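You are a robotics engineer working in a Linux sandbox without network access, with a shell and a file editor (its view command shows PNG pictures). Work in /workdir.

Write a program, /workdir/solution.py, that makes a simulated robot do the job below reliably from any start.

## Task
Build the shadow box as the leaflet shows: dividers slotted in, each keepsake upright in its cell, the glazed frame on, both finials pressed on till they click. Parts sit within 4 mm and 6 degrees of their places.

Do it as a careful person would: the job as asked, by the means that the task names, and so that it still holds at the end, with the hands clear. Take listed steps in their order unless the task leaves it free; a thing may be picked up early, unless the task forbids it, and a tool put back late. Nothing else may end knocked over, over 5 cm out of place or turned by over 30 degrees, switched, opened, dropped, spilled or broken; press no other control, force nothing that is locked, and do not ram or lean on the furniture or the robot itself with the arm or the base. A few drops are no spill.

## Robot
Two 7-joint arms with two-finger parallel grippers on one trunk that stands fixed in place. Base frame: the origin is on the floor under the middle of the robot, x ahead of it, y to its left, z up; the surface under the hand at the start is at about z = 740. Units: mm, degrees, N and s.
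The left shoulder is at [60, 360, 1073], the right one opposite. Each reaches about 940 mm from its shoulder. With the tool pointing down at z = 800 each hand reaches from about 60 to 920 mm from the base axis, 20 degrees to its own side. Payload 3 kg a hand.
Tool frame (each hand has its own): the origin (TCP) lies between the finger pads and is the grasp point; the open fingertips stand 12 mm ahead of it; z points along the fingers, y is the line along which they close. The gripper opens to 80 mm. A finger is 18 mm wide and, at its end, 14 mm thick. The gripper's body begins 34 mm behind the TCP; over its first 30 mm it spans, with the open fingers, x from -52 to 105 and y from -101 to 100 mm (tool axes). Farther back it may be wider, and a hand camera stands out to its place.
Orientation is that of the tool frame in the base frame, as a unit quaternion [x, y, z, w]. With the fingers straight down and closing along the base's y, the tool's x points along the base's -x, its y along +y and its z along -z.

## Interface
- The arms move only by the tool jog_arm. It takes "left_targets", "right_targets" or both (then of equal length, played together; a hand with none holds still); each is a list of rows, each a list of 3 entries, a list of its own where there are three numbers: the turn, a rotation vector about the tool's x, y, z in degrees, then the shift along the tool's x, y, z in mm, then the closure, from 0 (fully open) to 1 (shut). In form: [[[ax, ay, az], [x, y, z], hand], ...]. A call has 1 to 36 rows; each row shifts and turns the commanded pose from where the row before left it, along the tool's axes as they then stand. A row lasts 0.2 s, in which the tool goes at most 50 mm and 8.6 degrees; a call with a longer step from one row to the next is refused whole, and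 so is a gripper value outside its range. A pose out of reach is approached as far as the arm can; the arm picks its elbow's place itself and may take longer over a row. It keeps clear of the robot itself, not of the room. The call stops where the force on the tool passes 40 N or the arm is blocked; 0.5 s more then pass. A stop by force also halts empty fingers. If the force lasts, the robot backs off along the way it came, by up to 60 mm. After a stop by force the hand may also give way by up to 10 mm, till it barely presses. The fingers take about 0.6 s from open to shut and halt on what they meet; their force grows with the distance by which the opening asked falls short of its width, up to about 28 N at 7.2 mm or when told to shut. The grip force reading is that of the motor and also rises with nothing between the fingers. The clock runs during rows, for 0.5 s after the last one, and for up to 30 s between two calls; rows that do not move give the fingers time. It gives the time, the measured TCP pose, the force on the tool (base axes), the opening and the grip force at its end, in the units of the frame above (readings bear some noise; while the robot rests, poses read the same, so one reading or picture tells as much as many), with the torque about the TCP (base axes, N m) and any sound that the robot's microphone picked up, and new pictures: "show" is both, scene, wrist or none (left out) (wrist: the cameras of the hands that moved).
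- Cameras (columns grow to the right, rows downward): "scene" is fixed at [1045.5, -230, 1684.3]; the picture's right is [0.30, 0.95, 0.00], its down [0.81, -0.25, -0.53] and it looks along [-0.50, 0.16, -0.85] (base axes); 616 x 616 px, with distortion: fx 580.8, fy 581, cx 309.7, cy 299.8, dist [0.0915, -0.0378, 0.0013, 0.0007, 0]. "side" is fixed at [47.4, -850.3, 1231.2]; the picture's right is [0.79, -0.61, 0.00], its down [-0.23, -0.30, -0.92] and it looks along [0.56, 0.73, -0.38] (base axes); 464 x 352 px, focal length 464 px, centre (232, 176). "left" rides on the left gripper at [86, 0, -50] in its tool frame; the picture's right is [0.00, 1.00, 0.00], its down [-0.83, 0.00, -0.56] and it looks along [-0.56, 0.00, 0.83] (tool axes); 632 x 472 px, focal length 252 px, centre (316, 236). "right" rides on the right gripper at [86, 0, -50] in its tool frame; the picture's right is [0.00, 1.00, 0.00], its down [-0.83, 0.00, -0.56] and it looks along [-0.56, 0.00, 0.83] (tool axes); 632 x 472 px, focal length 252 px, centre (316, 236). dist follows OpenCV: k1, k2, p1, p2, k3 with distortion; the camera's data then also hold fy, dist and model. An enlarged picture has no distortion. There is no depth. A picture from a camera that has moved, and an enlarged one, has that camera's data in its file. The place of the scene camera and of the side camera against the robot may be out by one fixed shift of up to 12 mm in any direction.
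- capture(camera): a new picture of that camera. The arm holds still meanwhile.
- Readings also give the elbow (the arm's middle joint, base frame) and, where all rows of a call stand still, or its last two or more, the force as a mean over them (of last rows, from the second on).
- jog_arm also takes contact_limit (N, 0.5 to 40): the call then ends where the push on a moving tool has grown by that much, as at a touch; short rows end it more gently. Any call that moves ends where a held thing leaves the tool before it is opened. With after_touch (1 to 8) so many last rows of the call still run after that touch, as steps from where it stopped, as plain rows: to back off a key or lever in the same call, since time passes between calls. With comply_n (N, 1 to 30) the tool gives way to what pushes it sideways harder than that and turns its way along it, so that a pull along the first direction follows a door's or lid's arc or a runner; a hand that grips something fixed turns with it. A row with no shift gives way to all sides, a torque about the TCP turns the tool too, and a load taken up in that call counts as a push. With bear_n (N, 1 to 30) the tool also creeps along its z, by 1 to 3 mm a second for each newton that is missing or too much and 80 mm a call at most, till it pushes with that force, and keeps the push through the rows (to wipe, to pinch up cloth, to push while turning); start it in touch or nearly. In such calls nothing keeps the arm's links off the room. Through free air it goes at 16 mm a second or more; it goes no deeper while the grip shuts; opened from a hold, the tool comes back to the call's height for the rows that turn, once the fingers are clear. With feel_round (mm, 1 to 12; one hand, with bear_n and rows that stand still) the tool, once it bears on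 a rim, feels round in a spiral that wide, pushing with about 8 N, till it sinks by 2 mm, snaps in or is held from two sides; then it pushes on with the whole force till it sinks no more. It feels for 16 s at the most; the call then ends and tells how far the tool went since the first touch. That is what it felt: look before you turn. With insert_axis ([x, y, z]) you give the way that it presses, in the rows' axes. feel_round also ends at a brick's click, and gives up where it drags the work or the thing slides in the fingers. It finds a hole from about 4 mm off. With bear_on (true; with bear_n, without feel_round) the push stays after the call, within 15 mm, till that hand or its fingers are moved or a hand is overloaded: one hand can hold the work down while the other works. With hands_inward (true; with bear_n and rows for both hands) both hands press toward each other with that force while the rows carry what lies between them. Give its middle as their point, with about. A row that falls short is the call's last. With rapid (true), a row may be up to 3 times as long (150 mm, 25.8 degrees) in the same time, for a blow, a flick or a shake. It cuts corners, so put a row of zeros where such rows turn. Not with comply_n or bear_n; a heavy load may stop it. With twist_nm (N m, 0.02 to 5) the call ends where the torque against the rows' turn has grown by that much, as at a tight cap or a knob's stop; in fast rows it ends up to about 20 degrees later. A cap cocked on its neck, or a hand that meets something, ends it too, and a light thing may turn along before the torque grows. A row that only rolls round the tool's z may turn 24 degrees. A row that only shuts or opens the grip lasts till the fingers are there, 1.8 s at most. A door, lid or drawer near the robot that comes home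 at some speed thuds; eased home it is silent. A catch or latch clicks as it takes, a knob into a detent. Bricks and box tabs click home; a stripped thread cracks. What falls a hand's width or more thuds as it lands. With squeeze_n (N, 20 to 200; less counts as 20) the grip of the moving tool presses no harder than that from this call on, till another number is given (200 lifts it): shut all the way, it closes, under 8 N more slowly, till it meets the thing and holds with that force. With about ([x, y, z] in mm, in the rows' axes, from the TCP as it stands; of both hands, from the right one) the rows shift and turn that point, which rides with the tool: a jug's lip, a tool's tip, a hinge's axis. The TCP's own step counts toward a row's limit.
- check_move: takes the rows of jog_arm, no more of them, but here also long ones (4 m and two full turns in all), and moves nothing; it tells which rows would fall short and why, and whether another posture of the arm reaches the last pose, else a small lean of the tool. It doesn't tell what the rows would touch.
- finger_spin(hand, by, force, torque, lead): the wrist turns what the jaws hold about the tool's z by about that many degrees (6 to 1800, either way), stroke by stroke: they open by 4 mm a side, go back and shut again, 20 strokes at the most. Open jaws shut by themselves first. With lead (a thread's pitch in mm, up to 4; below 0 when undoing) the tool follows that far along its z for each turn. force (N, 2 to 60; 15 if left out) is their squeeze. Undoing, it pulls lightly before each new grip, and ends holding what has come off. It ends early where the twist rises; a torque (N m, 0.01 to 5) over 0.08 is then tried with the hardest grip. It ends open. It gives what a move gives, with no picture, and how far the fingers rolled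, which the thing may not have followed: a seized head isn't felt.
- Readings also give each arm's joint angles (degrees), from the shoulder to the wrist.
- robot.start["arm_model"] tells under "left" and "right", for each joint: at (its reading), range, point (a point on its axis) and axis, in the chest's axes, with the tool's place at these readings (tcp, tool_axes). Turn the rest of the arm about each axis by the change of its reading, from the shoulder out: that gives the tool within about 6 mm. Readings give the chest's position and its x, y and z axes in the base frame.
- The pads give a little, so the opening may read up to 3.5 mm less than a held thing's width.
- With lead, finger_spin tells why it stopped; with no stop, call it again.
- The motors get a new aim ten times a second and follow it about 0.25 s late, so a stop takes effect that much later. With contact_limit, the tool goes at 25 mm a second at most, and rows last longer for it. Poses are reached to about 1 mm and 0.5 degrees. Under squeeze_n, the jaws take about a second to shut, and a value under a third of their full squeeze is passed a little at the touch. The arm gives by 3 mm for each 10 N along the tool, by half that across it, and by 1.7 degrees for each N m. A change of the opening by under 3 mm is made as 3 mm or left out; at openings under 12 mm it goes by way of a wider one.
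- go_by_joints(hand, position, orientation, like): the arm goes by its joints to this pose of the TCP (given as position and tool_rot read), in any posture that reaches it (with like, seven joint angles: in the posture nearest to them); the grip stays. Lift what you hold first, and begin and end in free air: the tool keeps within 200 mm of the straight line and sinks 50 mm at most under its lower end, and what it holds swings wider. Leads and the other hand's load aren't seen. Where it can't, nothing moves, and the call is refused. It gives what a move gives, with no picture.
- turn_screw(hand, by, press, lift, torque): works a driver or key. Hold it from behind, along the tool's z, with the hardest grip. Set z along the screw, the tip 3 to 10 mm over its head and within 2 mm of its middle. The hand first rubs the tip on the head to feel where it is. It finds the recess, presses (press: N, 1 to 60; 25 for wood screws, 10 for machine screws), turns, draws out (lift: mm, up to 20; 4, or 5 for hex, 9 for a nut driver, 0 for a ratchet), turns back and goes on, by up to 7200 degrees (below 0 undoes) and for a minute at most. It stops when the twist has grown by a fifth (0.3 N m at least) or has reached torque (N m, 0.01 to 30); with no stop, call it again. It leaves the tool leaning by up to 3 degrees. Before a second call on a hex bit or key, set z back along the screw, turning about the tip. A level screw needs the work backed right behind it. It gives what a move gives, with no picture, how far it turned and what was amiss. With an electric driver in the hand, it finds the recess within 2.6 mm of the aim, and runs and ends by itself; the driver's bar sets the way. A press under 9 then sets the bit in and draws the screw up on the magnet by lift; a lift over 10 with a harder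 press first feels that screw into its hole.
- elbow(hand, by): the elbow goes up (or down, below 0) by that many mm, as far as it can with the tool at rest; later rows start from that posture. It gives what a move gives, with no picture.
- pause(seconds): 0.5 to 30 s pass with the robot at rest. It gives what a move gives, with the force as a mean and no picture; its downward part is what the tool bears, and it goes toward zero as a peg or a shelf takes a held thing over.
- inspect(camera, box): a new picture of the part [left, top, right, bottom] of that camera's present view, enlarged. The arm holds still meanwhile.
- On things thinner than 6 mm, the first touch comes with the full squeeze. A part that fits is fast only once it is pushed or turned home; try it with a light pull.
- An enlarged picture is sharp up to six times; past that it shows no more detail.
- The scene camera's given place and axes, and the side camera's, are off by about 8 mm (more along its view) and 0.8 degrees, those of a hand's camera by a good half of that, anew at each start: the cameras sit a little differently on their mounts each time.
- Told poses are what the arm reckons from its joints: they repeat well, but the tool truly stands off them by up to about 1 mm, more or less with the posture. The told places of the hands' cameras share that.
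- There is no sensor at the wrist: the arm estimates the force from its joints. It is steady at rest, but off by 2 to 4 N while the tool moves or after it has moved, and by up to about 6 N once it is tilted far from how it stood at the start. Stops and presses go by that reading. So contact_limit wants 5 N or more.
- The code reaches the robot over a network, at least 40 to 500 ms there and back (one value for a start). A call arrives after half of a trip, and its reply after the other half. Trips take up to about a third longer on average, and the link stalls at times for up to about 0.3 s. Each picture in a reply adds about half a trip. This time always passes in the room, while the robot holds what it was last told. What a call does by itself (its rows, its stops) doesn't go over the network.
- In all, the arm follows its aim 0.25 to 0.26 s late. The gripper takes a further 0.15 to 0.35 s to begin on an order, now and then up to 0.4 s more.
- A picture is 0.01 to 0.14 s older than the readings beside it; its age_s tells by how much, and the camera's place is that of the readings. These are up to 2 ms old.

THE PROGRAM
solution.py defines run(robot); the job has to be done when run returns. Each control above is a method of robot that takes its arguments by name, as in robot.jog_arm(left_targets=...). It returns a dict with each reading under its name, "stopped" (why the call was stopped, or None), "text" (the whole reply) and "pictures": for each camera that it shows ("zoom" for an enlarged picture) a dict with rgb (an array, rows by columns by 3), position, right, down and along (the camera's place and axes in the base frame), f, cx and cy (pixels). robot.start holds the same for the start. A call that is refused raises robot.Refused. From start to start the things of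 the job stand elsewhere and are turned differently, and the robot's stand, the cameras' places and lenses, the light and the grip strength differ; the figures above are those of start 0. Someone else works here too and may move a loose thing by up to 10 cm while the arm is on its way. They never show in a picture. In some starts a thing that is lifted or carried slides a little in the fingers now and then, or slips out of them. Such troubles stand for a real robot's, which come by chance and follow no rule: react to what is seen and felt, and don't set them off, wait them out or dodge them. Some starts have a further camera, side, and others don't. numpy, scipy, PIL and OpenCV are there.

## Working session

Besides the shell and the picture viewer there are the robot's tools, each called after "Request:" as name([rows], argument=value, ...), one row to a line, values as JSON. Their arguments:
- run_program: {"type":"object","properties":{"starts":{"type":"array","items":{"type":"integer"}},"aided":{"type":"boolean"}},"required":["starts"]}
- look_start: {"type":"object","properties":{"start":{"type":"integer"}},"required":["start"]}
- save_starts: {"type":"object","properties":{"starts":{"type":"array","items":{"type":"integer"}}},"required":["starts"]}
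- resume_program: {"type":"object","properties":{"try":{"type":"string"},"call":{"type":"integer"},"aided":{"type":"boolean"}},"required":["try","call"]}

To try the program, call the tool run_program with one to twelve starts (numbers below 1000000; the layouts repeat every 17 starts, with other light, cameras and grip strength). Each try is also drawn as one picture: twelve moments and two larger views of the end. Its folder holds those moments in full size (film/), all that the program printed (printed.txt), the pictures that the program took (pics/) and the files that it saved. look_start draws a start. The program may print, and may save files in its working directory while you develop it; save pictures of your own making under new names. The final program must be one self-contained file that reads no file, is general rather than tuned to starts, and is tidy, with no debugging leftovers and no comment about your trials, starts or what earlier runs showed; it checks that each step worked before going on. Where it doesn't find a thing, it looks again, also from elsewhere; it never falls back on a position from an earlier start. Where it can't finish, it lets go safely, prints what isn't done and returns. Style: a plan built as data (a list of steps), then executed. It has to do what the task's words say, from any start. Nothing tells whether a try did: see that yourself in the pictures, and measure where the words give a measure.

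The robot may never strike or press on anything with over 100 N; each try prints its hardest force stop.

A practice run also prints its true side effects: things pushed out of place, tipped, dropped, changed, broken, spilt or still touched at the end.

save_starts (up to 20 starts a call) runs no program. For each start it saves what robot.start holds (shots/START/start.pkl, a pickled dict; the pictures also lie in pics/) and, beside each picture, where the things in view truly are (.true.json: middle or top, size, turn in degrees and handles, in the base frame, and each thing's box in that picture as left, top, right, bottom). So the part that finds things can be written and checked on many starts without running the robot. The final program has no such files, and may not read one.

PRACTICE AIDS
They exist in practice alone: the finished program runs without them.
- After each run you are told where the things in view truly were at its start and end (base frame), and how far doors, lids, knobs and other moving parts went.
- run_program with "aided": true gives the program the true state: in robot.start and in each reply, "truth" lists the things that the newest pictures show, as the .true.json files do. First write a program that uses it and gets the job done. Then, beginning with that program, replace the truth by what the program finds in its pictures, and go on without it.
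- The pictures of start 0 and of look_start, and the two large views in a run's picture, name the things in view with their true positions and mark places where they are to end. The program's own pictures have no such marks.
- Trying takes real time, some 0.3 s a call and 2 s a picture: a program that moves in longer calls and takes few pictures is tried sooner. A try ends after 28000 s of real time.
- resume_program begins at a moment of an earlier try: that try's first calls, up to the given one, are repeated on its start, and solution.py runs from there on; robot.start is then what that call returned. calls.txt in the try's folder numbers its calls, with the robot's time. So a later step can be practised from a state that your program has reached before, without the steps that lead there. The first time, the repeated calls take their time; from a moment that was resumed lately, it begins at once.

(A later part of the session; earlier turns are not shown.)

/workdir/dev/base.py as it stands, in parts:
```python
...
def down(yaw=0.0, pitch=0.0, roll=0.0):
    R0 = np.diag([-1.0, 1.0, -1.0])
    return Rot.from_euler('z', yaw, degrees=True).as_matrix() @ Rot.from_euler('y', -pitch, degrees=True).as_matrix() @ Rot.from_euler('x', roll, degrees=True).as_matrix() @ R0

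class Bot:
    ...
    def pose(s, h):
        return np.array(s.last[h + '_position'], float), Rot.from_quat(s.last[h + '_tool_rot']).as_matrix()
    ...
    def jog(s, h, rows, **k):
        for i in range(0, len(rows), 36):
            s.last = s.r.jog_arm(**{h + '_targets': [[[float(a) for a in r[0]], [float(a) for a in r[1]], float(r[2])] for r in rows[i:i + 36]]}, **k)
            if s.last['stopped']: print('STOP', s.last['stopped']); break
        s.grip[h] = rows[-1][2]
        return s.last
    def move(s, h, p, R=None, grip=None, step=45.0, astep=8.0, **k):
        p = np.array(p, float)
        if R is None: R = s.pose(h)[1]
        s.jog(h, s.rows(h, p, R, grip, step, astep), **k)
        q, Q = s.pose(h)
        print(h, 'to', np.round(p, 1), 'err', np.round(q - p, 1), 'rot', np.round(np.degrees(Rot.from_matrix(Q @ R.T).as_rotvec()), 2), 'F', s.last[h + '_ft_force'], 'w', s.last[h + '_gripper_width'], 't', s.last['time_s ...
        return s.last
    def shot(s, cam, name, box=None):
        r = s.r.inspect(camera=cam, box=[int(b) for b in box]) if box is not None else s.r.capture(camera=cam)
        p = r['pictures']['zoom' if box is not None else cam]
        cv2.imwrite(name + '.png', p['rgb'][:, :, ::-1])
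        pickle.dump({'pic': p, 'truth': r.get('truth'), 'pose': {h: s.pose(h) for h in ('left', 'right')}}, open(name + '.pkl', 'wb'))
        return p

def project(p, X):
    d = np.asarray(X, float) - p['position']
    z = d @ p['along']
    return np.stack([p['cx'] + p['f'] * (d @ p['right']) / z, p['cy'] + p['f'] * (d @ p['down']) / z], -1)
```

View /workdir/runs/002_start1/leaf.png

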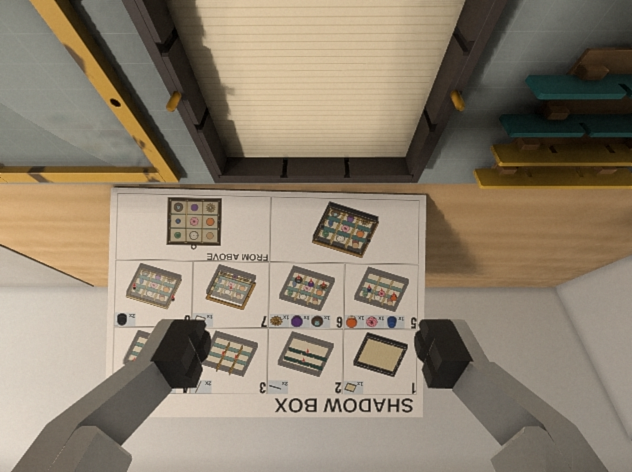

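View /workdir/runs/002_start1/casez.png

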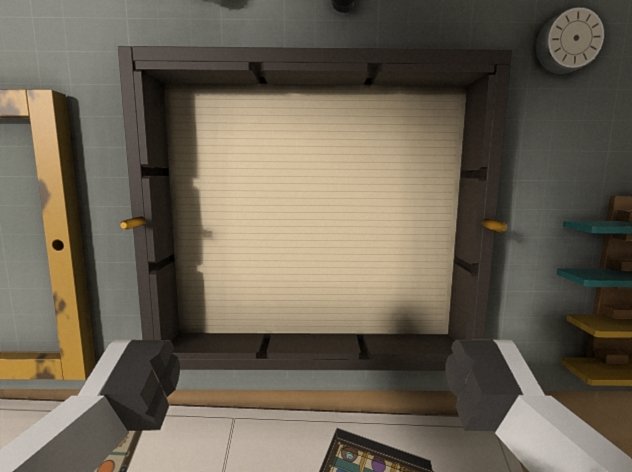

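```bash
cd /workdir; python3 -c "
import cv2,numpy as np
ims=[cv2.imread(f'runs/002_start1/leafz{s}.png') for s in range(4)]
print([i.shape for i in ims])
cv2.imwrite('view/a.png',np.vstack([np.hstack(ims[:2]),np.hstack(ims[2:])])[::-1,::-1])
"
```

```text
[(472, 632, 3), (472, 632, 3), (472, 632, 3), (472, 632, 3)]
```

View /workdir/view/a.png

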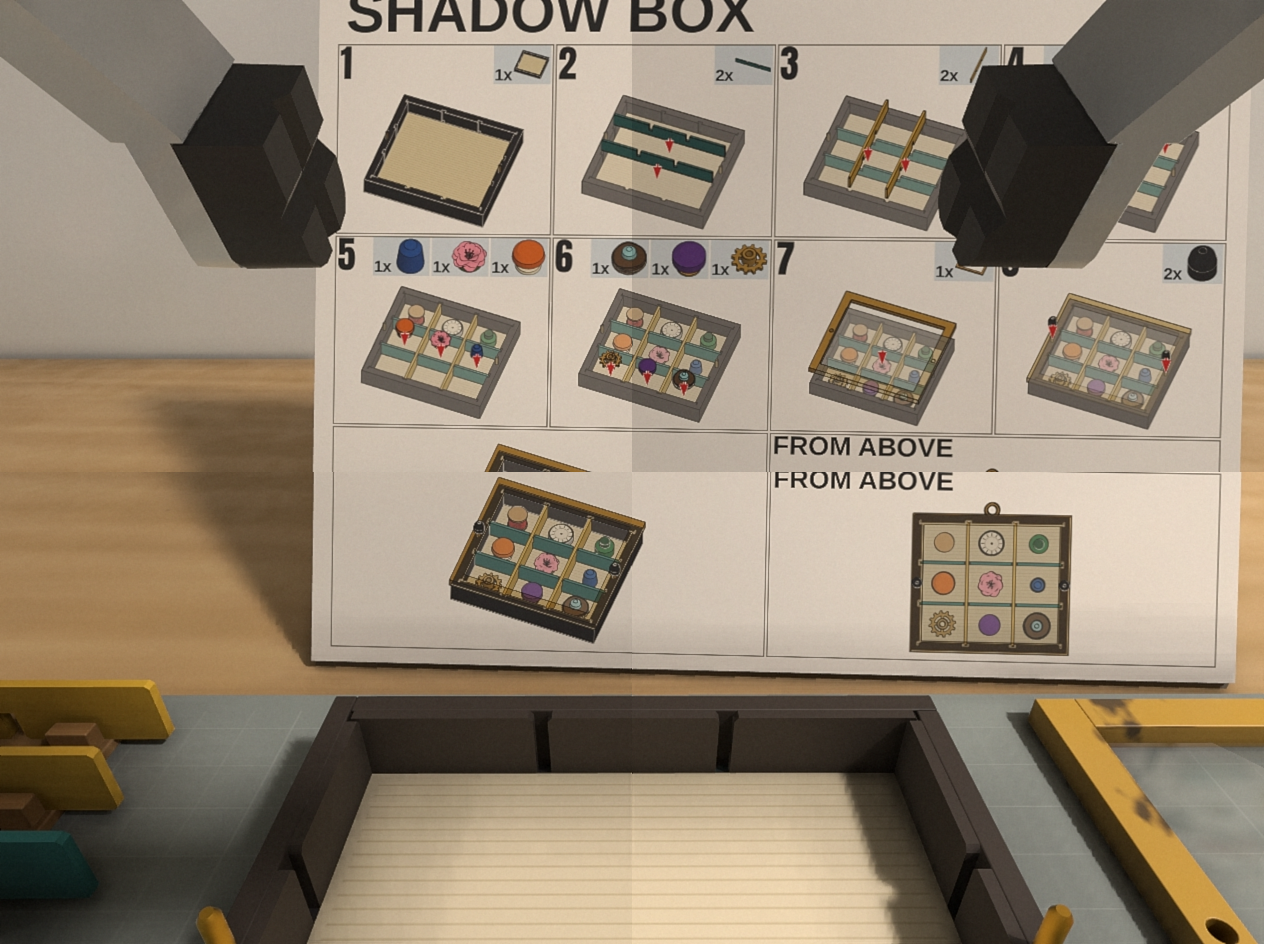

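```bash
cd /workdir && cat > dev/e2.py <<'EOF'
def zoom_at(b, h, X, size, name):
    p = b.r.capture(camera=h)['pictures'][h]
    u, v = project(p, X)
    d = (np.array(X) - p['position']) @ p['along']
    w = max(53, size * 252 / d / 2); hh = w * 472 / 632
    b.shot(h, name, [u - w, v - hh, u + w, v + hh])

def run(robot):
    b = Bot(robot)
    things = robot.start['truth']
    for t in things:
        c = np.array(t['centre']); n = t['name'].split()[-1]
        if n in ('case', 'divider', 'frame'): continue
        h = 'left' if c[1] > 0 else 'right'
        o = 'right' if h == 'left' else 'left'
        if abs(b.pose(o)[0][1]) < 300: b.move(o, [500, 400 if o == 'left' else -400, 1000], down())
        b.move(h, [c[0] - 10, c[1], 860], down(0, 0))
        b.move(h, [c[0] - 45, c[1], 800], down(0, 15))
        zoom_at(b, h, c, 60, n + '_side')
        b.move(h, [c[0] + 90, c[1], 860], down(0, -25))
        zoom_at(b, h, c, 60, n + '_top')
        b.move(h, [c[0], c[1], 900], down(0, 0))
    b.move('right', [500, -400, 1000], down())
    b.move('left', [500, 270, 900], down())
    b.move('left', [520, 270, 800], down(0, 20))
    b.shot('left', 'rack0'); b.shot('left', 'rack0z', [116, 100, 516, 400])
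    b.move('left', [660, 270, 880], down(0, -10))
    b.shot('left', 'rack1'); b.shot('left', 'rack1z', [116, 30, 516, 330])
    b.move('left', [640, 400, 830], down(-90, 0))
    b.shot('left', 'rack2'); b.shot('left', 'rack2z', [166, 200, 466, 425])
    b.move('left', [500, 400, 1000], down())
    b.move('right', [500, -275, 900], down())
    b.move('right', [520, -275, 790], down(0, 10))
    b.shot('right', 'frame0')
    b.move('right', [640, -275, 900], down(0, -25))
    b.shot('right', 'frame1'); b.shot('right', 'frame1z', [116, 80, 516, 380])
    b.move('right', [610, -150, 850], down(0, 0))
    zoom_at(b, 'right', [600, -103, 790], 80, 'peg')
    zoom_at(b, 'right', [610, -172, 760], 60, 'hole')
EOF
cat dev/base.py dev/e2.py > solution.py
```

```text
(no output)
```

Request:
run_program(starts=[1], aided=true)

```text
start 1: the program ran to its end; ended at 109 s after 108 calls; force stops 0; side effects: none; picture: runs/003_start1/film.png
truly, at the start (base frame, mm): shadow box case middle [599.0, 0.0, 774.0], turned -90.0 degrees; long teal divider middle [594.0, 270.0, 766.0], turned -90.0 degrees; short yellow divider middle [662.0, 270.0, 766.0], turned -90.0 degrees; long teal divider middle [628.0, 270.0, 766.0], turned -90.0 degrees; short yellow divider middle [696.0, 270.0, 766.0], turned -90.0 degrees; red cotton reel middle [440.0, -70.0, 760.0], turned -90.0 degrees; white watch face middle [478.0, 160.0, 753.0], turned -177.0 degrees; tiny green ink bottle middle [465.0, 394.0, 760.0], turned -85.0 degrees; orange toadstool middle [467.0, 349.0, 761.0], turned -180.0 degrees; pink cast rose middle [450.0, -300.0, 757.0], turned -153.0 degrees; blue thimble middle [389.0, 28.0, 759.0], turned -169.0 degrees; gold cog middle [378.0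, -136.0, 752.0], turned -122.0 degrees; purple china knob middle [404.0, -210.0, 759.0], turned -6.0 degrees; small brown nest middle [402.0, 116.0, 760.0], turned 145.0 degrees; glazed gold frame middle [610.0, -275.0, 754.0], turned -90.0 degrees; black finial middle [453.0, 17.0, 756.0], turned -131.0 degrees
truly, at the end (base frame, mm): shadow box case middle [599.0, 0.0, 774.0], turned -90.0 degrees; long teal divider middle [594.0, 270.0, 766.0], turned -90.0 degrees; short yellow divider middle [662.0, 270.0, 766.0], turned -90.0 degrees; long teal divider middle [628.0, 270.0, 766.0], turned -90.0 degrees; short yellow divider middle [696.0, 270.0, 766.0], turned -90.0 degrees; red cotton reel middle [440.0, -70.0, 760.0], turned -90.0 degrees; white watch face middle [478.0, 160.0, 753.0], turned -177.0 degrees; tiny green ink bottle middle [465.0, 394.0, 760.0], turned -85.0 degrees; orange toadstool middle [467.0, 349.0, 761.0], turned -180.0 degrees; pink cast rose middle [450.0, -300.0, 757.0], turned -153.0 degrees; blue thimble middle [389.0, 28.0, 759.0], turned -169.0 degrees; gold cog middle [378.0, -136.0, 752.0], turned -122.0 degrees; purple china knob middle [404.0, -210.0, 759.0], turned -6.0 degrees; small brown nest middle [456.0, 72.0, 760.0], turned 150.0 degrees; glazed gold frame middle [610.0, -275.0, 754.0], turned -90.0 degrees; black finial middle [453.0, 17.0, 756.0], turned -131.0 degrees
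378. -136.  900.] err [ 0.6  0.1 -0.6] rot [ 0.   -0.34  0.  ] F [-1.2, 0.2, -1.7] w 80.0 t 63.6
right to [ 394. -210.  860.] err [ 0.5 -0.9  0.7] rot [-0.11  0.34  0.23] F [0.8, 1.2, 0.4] w 80.0 t 64.8
right to [ 359. -210.  800.] err [-0.4  0.8  0. ] rot [ 0.14 -0.4  -0.21] F [-0.9, 1.3, -0.2] w 80.0 t 66.6
right to [ 494. -210.  860.] err [ 0.5  0.5 -0.6] rot [-0.31  0.41  0.19] F [-0.6, 0.0, -0.3] w 80.0 t 68.9
right to [ 404. -210.  900.] err [ 0.2 -0.9 -0.7] rot [ 0.11 -0.46  0.  ] F [-0.5, -0.6, 0.0] w 80.0 t 70.5
right to [ 500. -400. 1000.] err [-0.6  0.2 -0.3] rot [0.23 0.46 0.11] F [1.0, 1.2, 0.5] w 80.0 t 72.5
left to [392. 116. 860.] err [-0.8  1.5 -0.8] rot [ 0.   -0.11  0.11] F [1.7, -2.2, -0.6] w 80.0 t 75.5
left to [357. 116. 800.] err [0.5 0.1 1. ] rot [-0.07  0.07 -0.36] F [2.5, -0.8, 0.2] w 80.0 t 77.0
left to [492. 116. 860.] err [-0.9 -0.3 -0.2] rot [ 0.22  0.18 -0.05] F [0.6, -1.0, -0.2] w 80.0 t 79.1
left to [402. 116. 900.] err [ 1.3 -0.7 -0.5] rot [-0.23  0.23  0.34] F [1.1, -0.5, 0.3] w 80.0 t 81.6
left to [443.  17. 860.] err [-0.8  0.2 -0.5] rot [ 0.23 -0.34 -0.11] F [0.4, -1.3, 1.3] w 80.0 t 82.8
left to [408.  17. 800.] err [ 0.2 -0.2  0.3] rot [-0.04 -0.06  0.34] F [1.4, -0.6, 1.3] w 80.0 t 83.8
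left to [543.  17. 860.] err [-0.1 -0.9  0.7] rot [-0.24  0.18 -0.53] F [1.2, -1.3, 0.8] w 80.0 t 85.8
left to [453.  17. 900.] err [-0.3 -0.4 -1. ] rot [ 0.   -0.34  0.23] F [1.5, -1.8, 0.6] w 80.0 t 87.8
right to [ 500. -400. 1000.] err [ 0.  -0.8  0. ] rot [-0.11  0.   -0.46] F [0.5, -0.4, -0.7] w 80.0 t 88.6
left to [500. 270. 900.] err [-0.1 -0.3  0.7] rot [0.23 0.   0.  ] F [1.7, -1.9, 0.2] w 80.0 t 90.4
left to [520. 270. 800.] err [0.9 0.6 0.9] rot [-0.25 -0.04  0.07] F [1.7, 0.7, 0.4] w 80.0 t 92.0
left to [660. 270. 880.] err [-0.7  0.1 -0.4] rot [-0.04 -0.24 -0.46] F [2.0, 0.3, -0.6] w 80.0 t 95.1
left to [640. 400. 830.] err [-1.7 -0.2  1.6] rot [0.16 0.   0.16] F [1.0, -0.8, 1.1] w 80.0 t 98.4
left to [ 500.  400. 1000.] err [ 1.5 -0.7  0. ] rot [0.23 0.34 0.34] F [2.1, -1.9, -1.5] w 80.0 t 101.7
right to [ 500. -275.  900.] err [-0.4  0.3  0.1] rot [-0.11 -0.34  0.  ] F [-1.0, 0.8, -0.3] w 80.0 t 103.1
right to [ 520. -275.  790.] err [ 0.6 -0.4 -0.3] rot [ 0.13  0.24 -0.22] F [-0.2, -1.0, 0.2] w 80.0 t 104.4
right to [ 640. -275.  900.] err [-0.5  0.7  0.4] rot [0.05 0.07 0.22] F [-0.9, 1.5, -0.1] w 80.0 t 106.3
right to [ 610. -150.  850.] err [ 1.1 -0.7 -0.4] rot [ 0.11 -0.11  0.23] F [0.1, 0.4, -0.1] w 80.0 t 108.8
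```

```bash
cd /workdir; cat > dev/mont.py <<'EOF'
import sys,cv2,numpy as np
# usage: mont.py out cols width [flip] files...
out,cols,w=sys.argv[1],int(sys.argv[2]),int(sys.argv[3]); fs=sys.argv[4:]
flip=fs[0]=='flip'
if flip: fs=fs[1:]
ims=[]
for f in fs:
    i=cv2.imread(f)
    if flip: i=i[::-1,::-1].copy()
    h=int(round(w*i.shape[0]/i.shape[1])); i=cv2.resize(i,(w,h),interpolation=cv2.INTER_AREA)
    cv2.putText(i,'/'.join(f.split('/')[-2:])[-34:-4],(3,12),0,0.4,(0,255,255),1); ims.append(i)
H=max(i.shape[0] for i in ims)
ims=[np.pad(i,((0,H-i.shape[0]),(0,0),(0,0))) for i in ims]
while len(ims)%cols: ims.append(ims[0]*0)
cv2.imwrite(out,np.vstack([np.hstack(ims[k:k+cols]) for k in range(0,len(ims),cols)]))
EOF
R=runs/003_start1; python3 dev/mont.py view/a.png 5 380 flip $R/*_side.png $R/*_top.png; python3 dev/mont.py view/b.png 3 632 flip $R/rack0z.png $R/rack1z.png $R/rack2z.png $R/frame0.png $R/frame1z.png $R/peg.png
```

```text
(no output)
```

View /workdir/view/a.png

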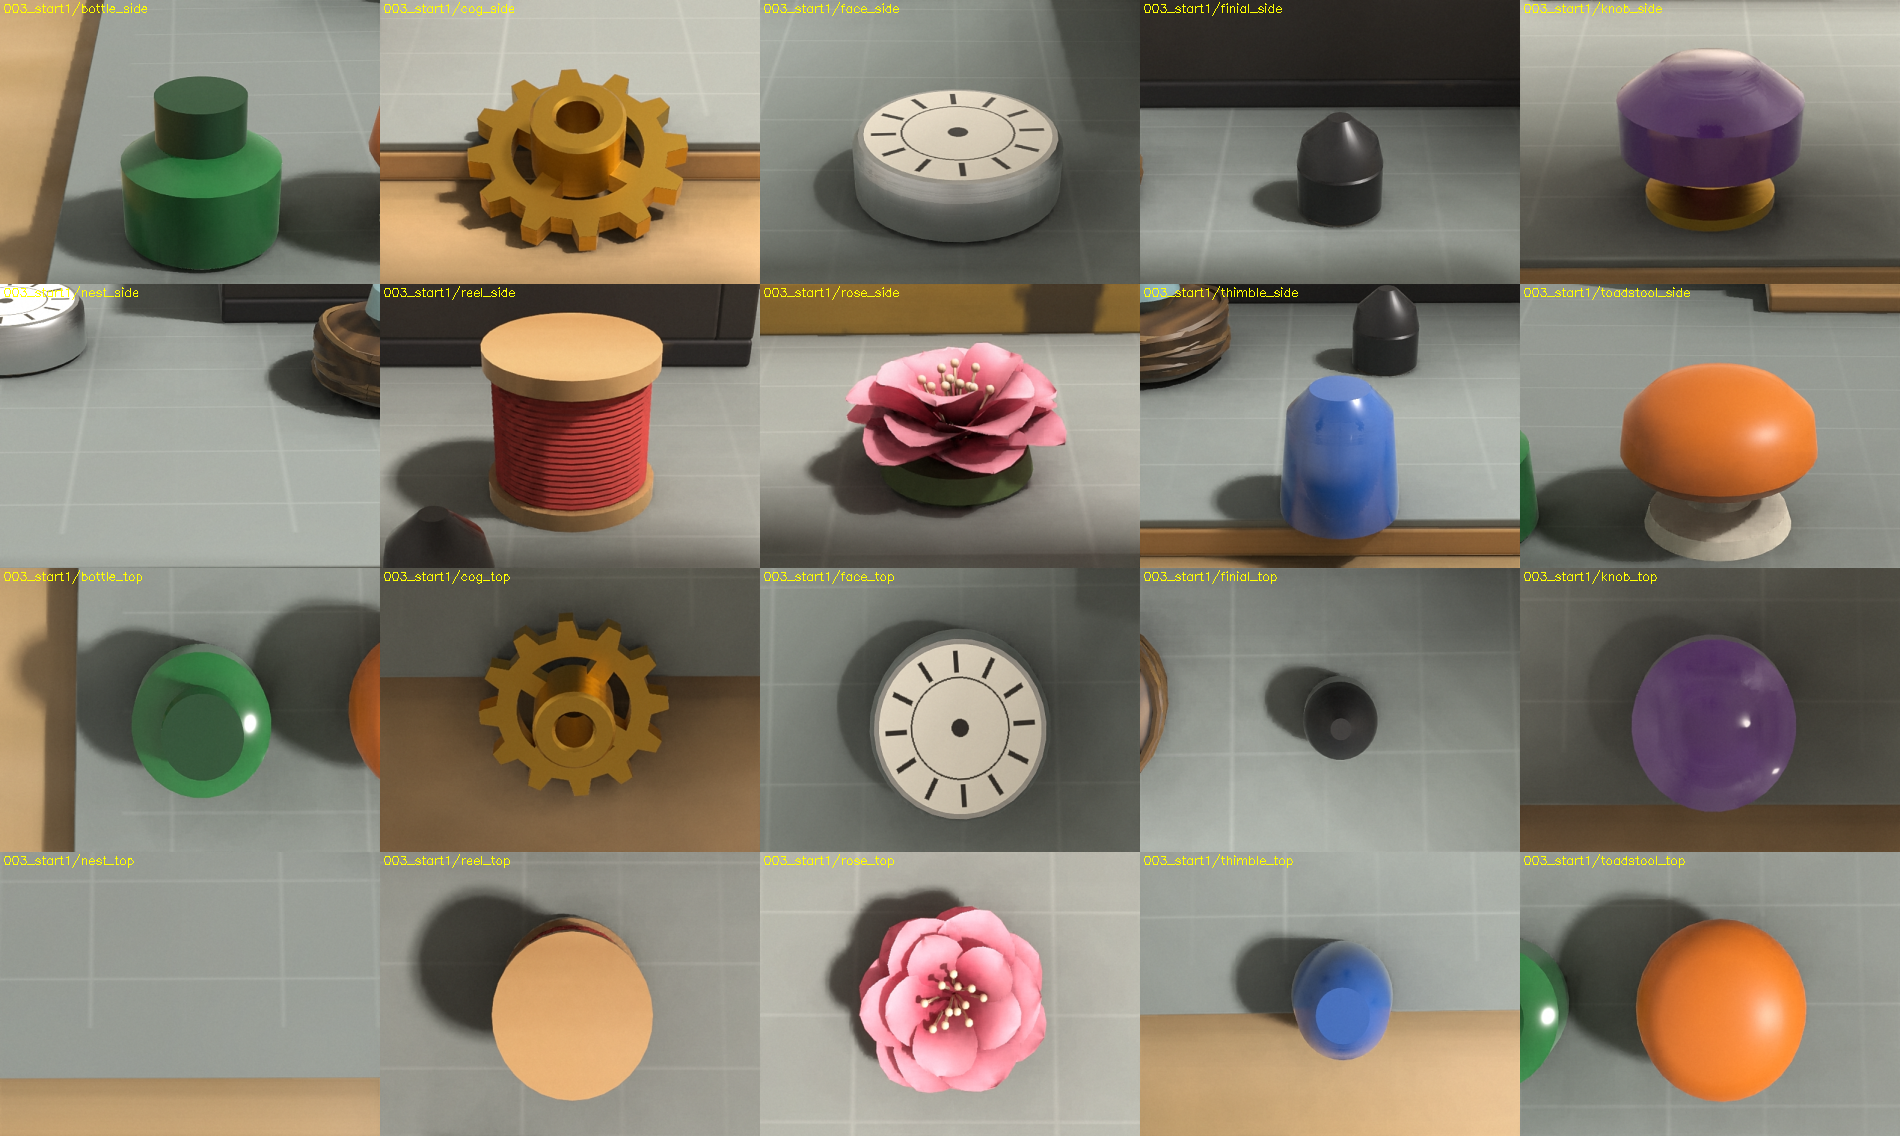

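View /workdir/view/b.png

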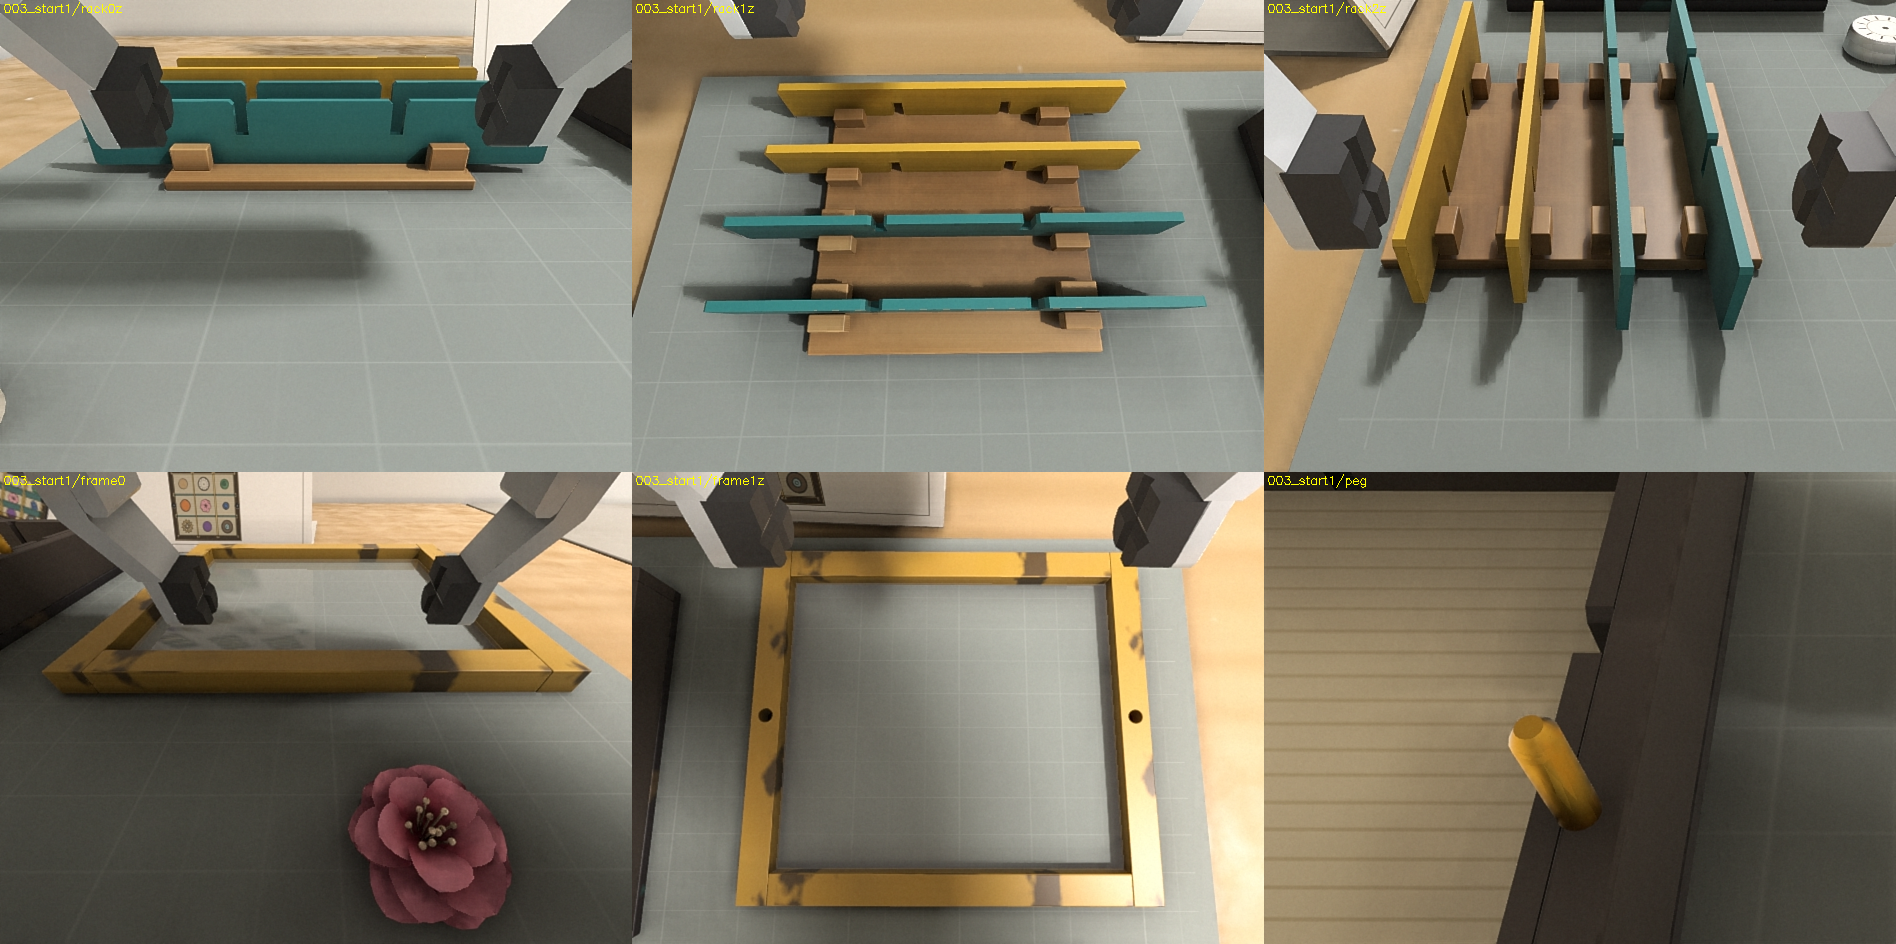

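View /workdir/runs/003_start1/film.png

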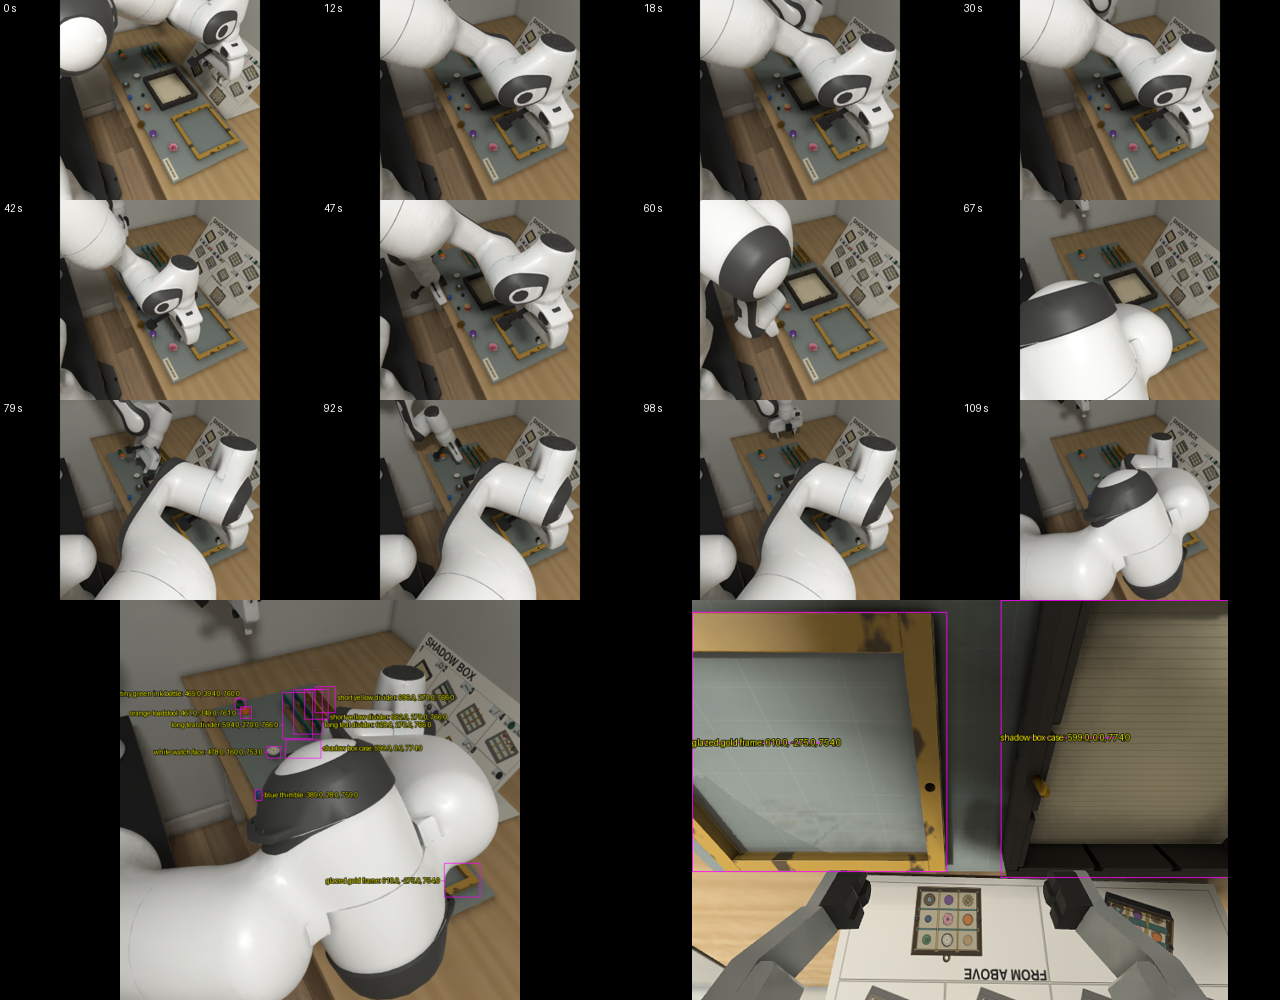

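```bash
cd /workdir && cat > dev/e3.py <<'EOF'
def run(robot):
    b = Bot(robot)
    # small move behaviour
    b.move('left', [500, 400, 1000], down())
    b.move('right', [560, -100, 900], down())
    for k in range(5): b.move('right', [560, -100, 900], down())
    print('zero rows')
    for k in range(3):
        r = b.jog('right', [[[0, 0, 0], [0, 0, 0], 0]]); print(r['right_position'], r['right_tool_rot'])
    print('0.3 steps')
    for k in range(8):
        r = b.jog('right', [[[0, 0, 0], [0, 0.3, 0], 0]]); print(r['right_position'], r['right_tool_rot'])
    print('0.2 deg steps')
    for k in range(6):
        r = b.jog('right', [[[0, 0, 0.2], [0, 0, 0], 0]]); print(r['right_position'], r['right_tool_rot'], r['right_joint angles'])
    r = robot.pause(seconds=2); print(r['right_position'], r['right_tool_rot'])
    b.last = r
    print(robot.check_move(right_targets=[[[0, 0, 0], [-400, 0, 0], 0]]))
    # calibration views
    c = np.array([590, 0, 765.0])
    for h, sg in (('right', 1), ('left', -1)):
        for k, (yaw, pitch, dist) in enumerate([(0, -25, 200), (0, 0, 220), (45, -10, 200), (90, -10, 200), (135, 0, 210), (-45, -15, 200), (0, -30, 260)]):
            R = down(sg * yaw, pitch)
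            along = R @ np.array([-0.5625, 0, 0.8268])
            aim = R @ np.array([-0.42, 0, 0.907])
            cam = c - aim * dist
            b.move(h, cam - R @ np.array([86, 0, -50]), R)
            p = b.shot(h, f'cal_{h}{k}')
            b.shot(h, f'calz_{h}{k}', [106, 30, 526, 344])
        b.move(h, [500, -sg * 400, 1000], down())
    # gripper pictures
    b.move('right', [500, -80, 950], down())
    b.move('left', [500, 150, 960], down(-90, 45))
    b.shot('left', 'g0')
    b.move('right', [500, -80, 950], down(90))
    b.shot('left', 'g1')
    b.move('right', [500, -80, 950], down(90), grip=0.55); b.move('right', [500, -80, 950], down(90), grip=0.55)
    p = b.shot('left', 'g2')
    u, v = project(p, [500, -80, 965]); b.shot('left', 'g2z', [u - 60, v - 45, u + 60, v + 45])
    b.move('right', [500, -80, 950], down(0))
    p = b.shot('left', 'g3')
    u, v = project(p, [500, -80, 965]); b.shot('left', 'g3z', [u - 60, v - 45, u + 60, v + 45])
    b.shot('right', 'g4')
EOF
cat dev/base.py dev/e3.py > solution.py
```

```text
(no output)
```

Request:
run_program(starts=[1])

```text
start 1: the program crashed; ended at 73 s after 79 calls; force stops 0; side effects: none; picture: runs/004_start1/film.png
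truly, at the start (base frame, mm): shadow box case middle [599.0, 0.0, 774.0], turned -90.0 degrees; long teal divider middle [594.0, 270.0, 766.0], turned -90.0 degrees; short yellow divider middle [662.0, 270.0, 766.0], turned -90.0 degrees; long teal divider middle [628.0, 270.0, 766.0], turned -90.0 degrees; short yellow divider middle [696.0, 270.0, 766.0], turned -90.0 degrees; red cotton reel middle [440.0, -70.0, 760.0], turned -90.0 degrees; white watch face middle [478.0, 160.0, 753.0], turned -177.0 degrees; tiny green ink bottle middle [465.0, 394.0, 760.0], turned -85.0 degrees; orange toadstool middle [467.0, 349.0, 761.0], turned -180.0 degrees; pink cast rose middle [450.0, -300.0, 757.0], turned -153.0 degrees; blue thimble middle [389.0, 28.0, 759.0], turned -169.0 degrees; gold cog middle [378.0, -136.0, 752.0], turned -122.0 degrees; purple china knob middle [404.0, -210.0, 759.0], turned -6.0 degrees; small brown nest middle [402.0, 116.0, 760.0], turned 145.0 degrees; glazed gold frame middle [610.0, -275.0, 754.0], turned -90.0 degrees; black finial middle [453.0, 17.0, 756.0], turned -131.0 degrees
truly, at the end (base frame, mm): shadow box case middle [599.0, 0.0, 774.0], turned -90.0 degrees; long teal divider middle [594.0, 270.0, 766.0], turned -90.0 degrees; short yellow divider middle [662.0, 270.0, 766.0], turned -90.0 degrees; long teal divider middle [628.0, 270.0, 766.0], turned -90.0 degrees; short yellow divider middle [696.0, 270.0, 766.0], turned -90.0 degrees; red cotton reel middle [440.0, -70.0, 760.0], turned -90.0 degrees; white watch face middle [478.0, 160.0, 753.0], turned -177.0 degrees; tiny green ink bottle middle [465.0, 394.0, 760.0], turned -85.0 degrees; orange toadstool middle [467.0, 349.0, 761.0], turned -180.0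 degrees; pink cast rose middle [450.0, -300.0, 757.0], turned -153.0 degrees; blue thimble middle [389.0, 28.0, 759.0], turned -169.0 degrees; gold cog middle [378.0, -136.0, 752.0], turned -122.0 degrees; purple china knob middle [404.0, -210.0, 759.0], turned -6.0 degrees; small brown nest middle [402.0, 116.0, 760.0], turned 145.0 degrees; glazed gold frame middle [610.0, -275.0, 754.0], turned -90.0 degrees; black finial middle [453.0, 17.0, 756.0], turned -131.0 degrees
-0.7  0.4  1.1] rot [-0.32 -0.2   0.56] F [0.4, -0.5, 0.7] w 80.0 t 41.6
right to [ 500. -400. 1000.] err [-1.   2.  -1.4] rot [ 0.34 -0.11 -0.46] F [-0.4, -0.7, 0.6] w 80.0 t 45.7
left to [647.3   0.  883.2] err [-0.2 -0.2 -0.4] rot [ 0.05 -0.04  0.22] F [0.5, -0.7, -1.0] w 80.0 t 48.3
left to [583.6   0.  914.5] err [ 0.8  1.5 -0.3] rot [ 0.11 -0.11  0.11] F [1.4, -1.8, -0.4] w 80.0 t 50.0
left to [607.5 -17.5 894.1] err [-0.1 -0.5  0.7] rot [ 0.04  0.32 -0.59] F [1.7, -1.6, 0.3] w 80.0 t 52.0
left to [590.  -24.8 894.1] err [-0.6 -0.2  0. ] rot [-0.1  -0.02  0.24] F [0.5, -0.3, -1.2] w 80.0 t 54.2
left to [591.6   1.6 905.5] err [-0.2 -0.8  0.1] rot [ 0.    0.   -0.23] F [1.4, -1.4, 1.7] w 80.0 t 56.2
left to [615.4  25.4 891.4] err [-5.3 -4.5  2.5] rot [ 3.53  3.48 38.66] F [1.3, -1.7, -1.1] w 80.0 t 61.3
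left to [662.8   0.  937.5] err [-53.2  20.3 -43.7] rot [ 15.83 -10.22  82.4 ] F [1.6, -1.4, -0.2] w 80.0 t 62.4
left to [ 500.  400. 1000.] err [ 107.3 -377.2 -104.8] rot [-6.04 14.22 83.82] F [2.2, -1.2, -1.4] w 80.0 t 63.6
right to [500. -80. 950.] err [-1.7 -1.3 -0.7] rot [-0.11  0.    0.34] F [-0.2, 0.7, -1.0] w 80.0 t 66.5
left to [500. 150. 960.] err [ 106.1 -126.9  -64.8] rot [ 10.27  84.85 153.77] F [0.5, -0.6, -0.7] w 80.0 t 67.3
right to [500. -80. 950.] err [ 0.9 -1.9  0.5] rot [-0.16  0.   -0.16] F [-1.2, -3.3, 0.8] w 80.0 t 70.5
right to [500. -80. 950.] err [0.3 0.2 0.5] rot [ 0.32 -0.16 -0.97] F [0.1, -3.9, 0.7] w 35.6 t 72.0
right to [500. -80. 950.] err [ 0.3 -0.9 -0.1] rot [ 0.24 -0.24 -0.08] F [0.4, -5.1, 2.3] w 35.6 t 72.8
Traceback (most recent call last):
  File "solution.py", line 86, in run
    u, v = project(p, [500, -80, 965]); b.shot('left', 'g2z', [u - 60, v - 45, u + 60, v + 45])
                                        ~~~~~~^^^^^^^^^^^^^^^^^^^^^^^^^^^^^^^^^^^^^^^^^^^^^^^^^
  File "solution.py", line 38, in shot
    r = s.r.inspect(camera=cam, box=[int(b) for b in box]) if box is not None else s.r.capture(camera=cam)
        ~~~~~~~~~~~^^^^^^^^^^^^^^^^^^^^^^^^^^^^^^^^^^^^^^^
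Refused: -1866 is not a number from 0 to 632
```

```bash
cd /workdir; cut -c1-420 runs/004_start1/printed.txt | head -64
```

```text
left to [ 500.  400. 1000.] err [ 0.1 -0.5 -0.3] rot [-0.11 -0.11  0.  ] F [1.1, -1.9, 0.5] w 80.0 t 1.8
right to [ 560. -100.  900.] err [-0.3  0.5 -0.5] rot [-0.11 -0.11  0.  ] F [-0.6, -0.3, -0.4] w 80.0 t 3.4
right to [ 560. -100.  900.] err [ 0.7 -0.3  0.8] rot [ 0.   -0.11  0.  ] F [-0.8, 0.0, -0.8] w 80.0 t 4.2
right to [ 560. -100.  900.] err [-0.3 -0.1 -0.3] rot [ 0.   -0.11  0.  ] F [-0.3, 0.2, -1.0] w 80.0 t 5.2
right to [ 560. -100.  900.] err [-0.3 -0.3 -0.3] rot [0.23 0.34 0.  ] F [-0.6, 0.5, -0.8] w 80.0 t 6.0
right to [ 560. -100.  900.] err [ 0.5 -0.2 -0.5] rot [ 0.   -0.11  0.  ] F [0.0, 0.2, -1.0] w 80.0 t 6.8
right to [ 560. -100.  900.] err [-0.4  0.1  0.6] rot [ 0.   -0.11  0.  ] F [-0.3, 0.2, -1.2] w 80.0 t 7.6
zero rows
[559.7, -99.9, 900.6] [0.0, 1.0, 0.0, 0.001]
[559.7, -99.9, 900.6] [0.0, 1.0, 0.0, 0.001]
[559.7, -99.9, 900.6] [0.0, 1.0, 0.0, 0.001]
0.3 steps
[560.0, -98.9, 900.7] [0.0, 1.0, 0.0, 0.0]
[560.0, -98.9, 900.7] [0.0, 1.0, 0.0, 0.001]
[560.0, -98.9, 900.7] [0.0, 1.0, 0.0, 0.001]
[560.0, -98.9, 900.7] [0.0, 1.0, 0.0, 0.001]
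[559.7, -97.7, 900.6] [0.0, 1.0, 0.0, 0.001]
[559.6, -97.7, 900.6] [0.0, 1.0, 0.0, 0.001]
[559.6, -97.6, 900.6] [0.0, 1.0, 0.0, 0.001]
[559.6, -97.6, 900.6] [0.0, 1.0, 0.0, 0.001]
0.2 deg steps
[559.7, -97.6, 900.6] [0.0, 1.0, 0.0, 0.001] [18.7, 16.8, 9.1, 124.1, -4.1, 39.3, 30.5]
[559.6, -97.6, 900.6] [0.004, 1.0, 0.0, 0.001] [18.7, 16.8, 9.0, 124.1, -4.1, 39.3, 31.0]
[559.7, -97.6, 900.6] [0.004, 1.0, 0.0, 0.001] [18.7, 16.8, 9.0, 124.1, -4.1, 39.3, 31.0]
[559.7, -97.7, 900.6] [0.009, 1.0, 0.0, 0.001] [18.8, 16.8, 8.9, 124.1, -4.1, 39.3, 31.5]
[559.7, -97.6, 900.6] [0.009, 1.0, 0.0, 0.001] [18.8, 16.7, 8.9, 124.1, -4.1, 39.3, 31.5]
[559.7, -97.6, 900.6] [0.009, 1.0, 0.0, 0.001] [18.8, 16.8, 8.9, 124.1, -4.1, 39.3, 31.5]
[559.7, -97.6, 900.6] [0.009, 1.0, 0.0, 0.001]
{'stopped': None, 'text': 'right hand would fall short: row 1 (row 1: the arm is stretched; short by 136.0 mm and 0.0 degrees; no clear posture reaches the last pose from here)', 'right hand would fall short': 'row 1 (row 1: the arm is stretched; short by 136.0 mm and 0.0 degrees; no clear posture reaches the last pose from here)', 'pictures': {}}
right to [647.3   0.  883.2] err [-1.   0.1 -0.3] rot [-0.3   0.29 -0.29] F [-0.5, -1.1, 0.7] w 80.0 t 25.6
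right to [583.6   0.  914.5] err [ 1.2 -0.8  0.1] rot [ 0.23 -0.34 -0.11] F [0.1, -0.1, -0.7] w 80.0 t 27.4
right to [607.5  17.5 894.1] err [-0.   0.9 -0.9] rot [-0.06  0.05  0.46] F [-0.9, -0.2, -0.5] w 80.0 t 29.4
right to [590.   24.8 894.1] err [-0.2  0.   0.1] rot [-0.14  0.09  0.07] F [0.2, -0.6, -0.2] w 80.0 t 31.6
right to [591.6  -1.6 905.5] err [ 0.1  0.1 -0.2] rot [ 0.15  0.06 -0.03] F [-1.3, -0.1, -0.4] w 80.0 t 33.6
right to [615.4 -25.4 891.4] err [-0.3 -1.1 -0.3] rot [ 0.27  0.22 -0.58] F [-1.3, 0.2, -0.2] w 80.0 t 39.1
right to [662.8   0.  937.5] err [-0.7  0.4  1.1] rot [-0.32 -0.2   0.56] F [0.4, -0.5, 0.7] w 80.0 t 41.6
right to [ 500. -400. 1000.] err [-1.   2.  -1.4] rot [ 0.34 -0.11 -0.46] F [-0.4, -0.7, 0.6] w 80.0 t 45.7
left to [647.3   0.  883.2] err [-0.2 -0.2 -0.4] rot [ 0.05 -0.04  0.22] F [0.5, -0.7, -1.0] w 80.0 t 48.3
left to [583.6   0.  914.5] err [ 0.8  1.5 -0.3] rot [ 0.11 -0.11  0.11] F [1.4, -1.8, -0.4] w 80.0 t 50.0
left to [607.5 -17.5 894.1] err [-0.1 -0.5  0.7] rot [ 0.04  0.32 -0.59] F [1.7, -1.6, 0.3] w 80.0 t 52.0
left to [590.  -24.8 894.1] err [-0.6 -0.2  0. ] rot [-0.1  -0.02  0.24] F [0.5, -0.3, -1.2] w 80.0 t 54.2
left to [591.6   1.6 905.5] err [-0.2 -0.8  0.1] rot [ 0.    0.   -0.23] F [1.4, -1.4, 1.7] w 80.0 t 56.2
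left to [615.4  25.4 891.4] err [-5.3 -4.5  2.5] rot [ 3.53  3.48 38.66] F [1.3, -1.7, -1.1] w 80.0 t 61.3
left to [662.8   0.  937.5] err [-53.2  20.3 -43.7] rot [ 15.83 -10.22  82.4 ] F [1.6, -1.4, -0.2] w 80.0 t 62.4
left to [ 500.  400. 1000.] err [ 107.3 -377.2 -104.8] rot [-6.04 14.22 83.82] F [2.2, -1.2, -1.4] w 80.0 t 63.6
right to [500. -80. 950.] err [-1.7 -1.3 -0.7] rot [-0.11  0.    0.34] F [-0.2, 0.7, -1.0] w 80.0 t 66.5
left to [500. 150. 960.] err [ 106.1 -126.9  -64.8] rot [ 10.27  84.85 153.77] F [0.5, -0.6, -0.7] w 80.0 t 67.3
right to [500. -80. 950.] err [ 0.9 -1.9  0.5] rot [-0.16  0.   -0.16] F [-1.2, -3.3, 0.8] w 80.0 t 70.5
right to [500. -80. 950.] err [0.3 0.2 0.5] rot [ 0.32 -0.16 -0.97] F [0.1, -3.9, 0.7] w 35.6 t 72.0
right to [500. -80. 950.] err [ 0.3 -0.9 -0.1] rot [ 0.24 -0.24 -0.08] F [0.4, -5.1, 2.3] w 35.6 t 72.8
Traceback (most recent call last):
  File "solution.py", line 86, in run
    u, v = project(p, [500, -80, 965]); b.shot('left', 'g2z', [u - 60, v - 45, u + 60, v + 45])
                                        ~~~~~~^^^^^^^^^^^^^^^^^^^^^^^^^^^^^^^^^^^^^^^^^^^^^^^^^
  File "solution.py", line 38, in shot
    r = s.r.inspect(camera=cam, box=[int(b) for b in box]) if box is not None else s.r.capture(camera=cam)
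        ~~~~~~~~~~~^^^^^^^^^^^^^^^^^^^^^^^^^^^^^^^^^^^^^^^
```

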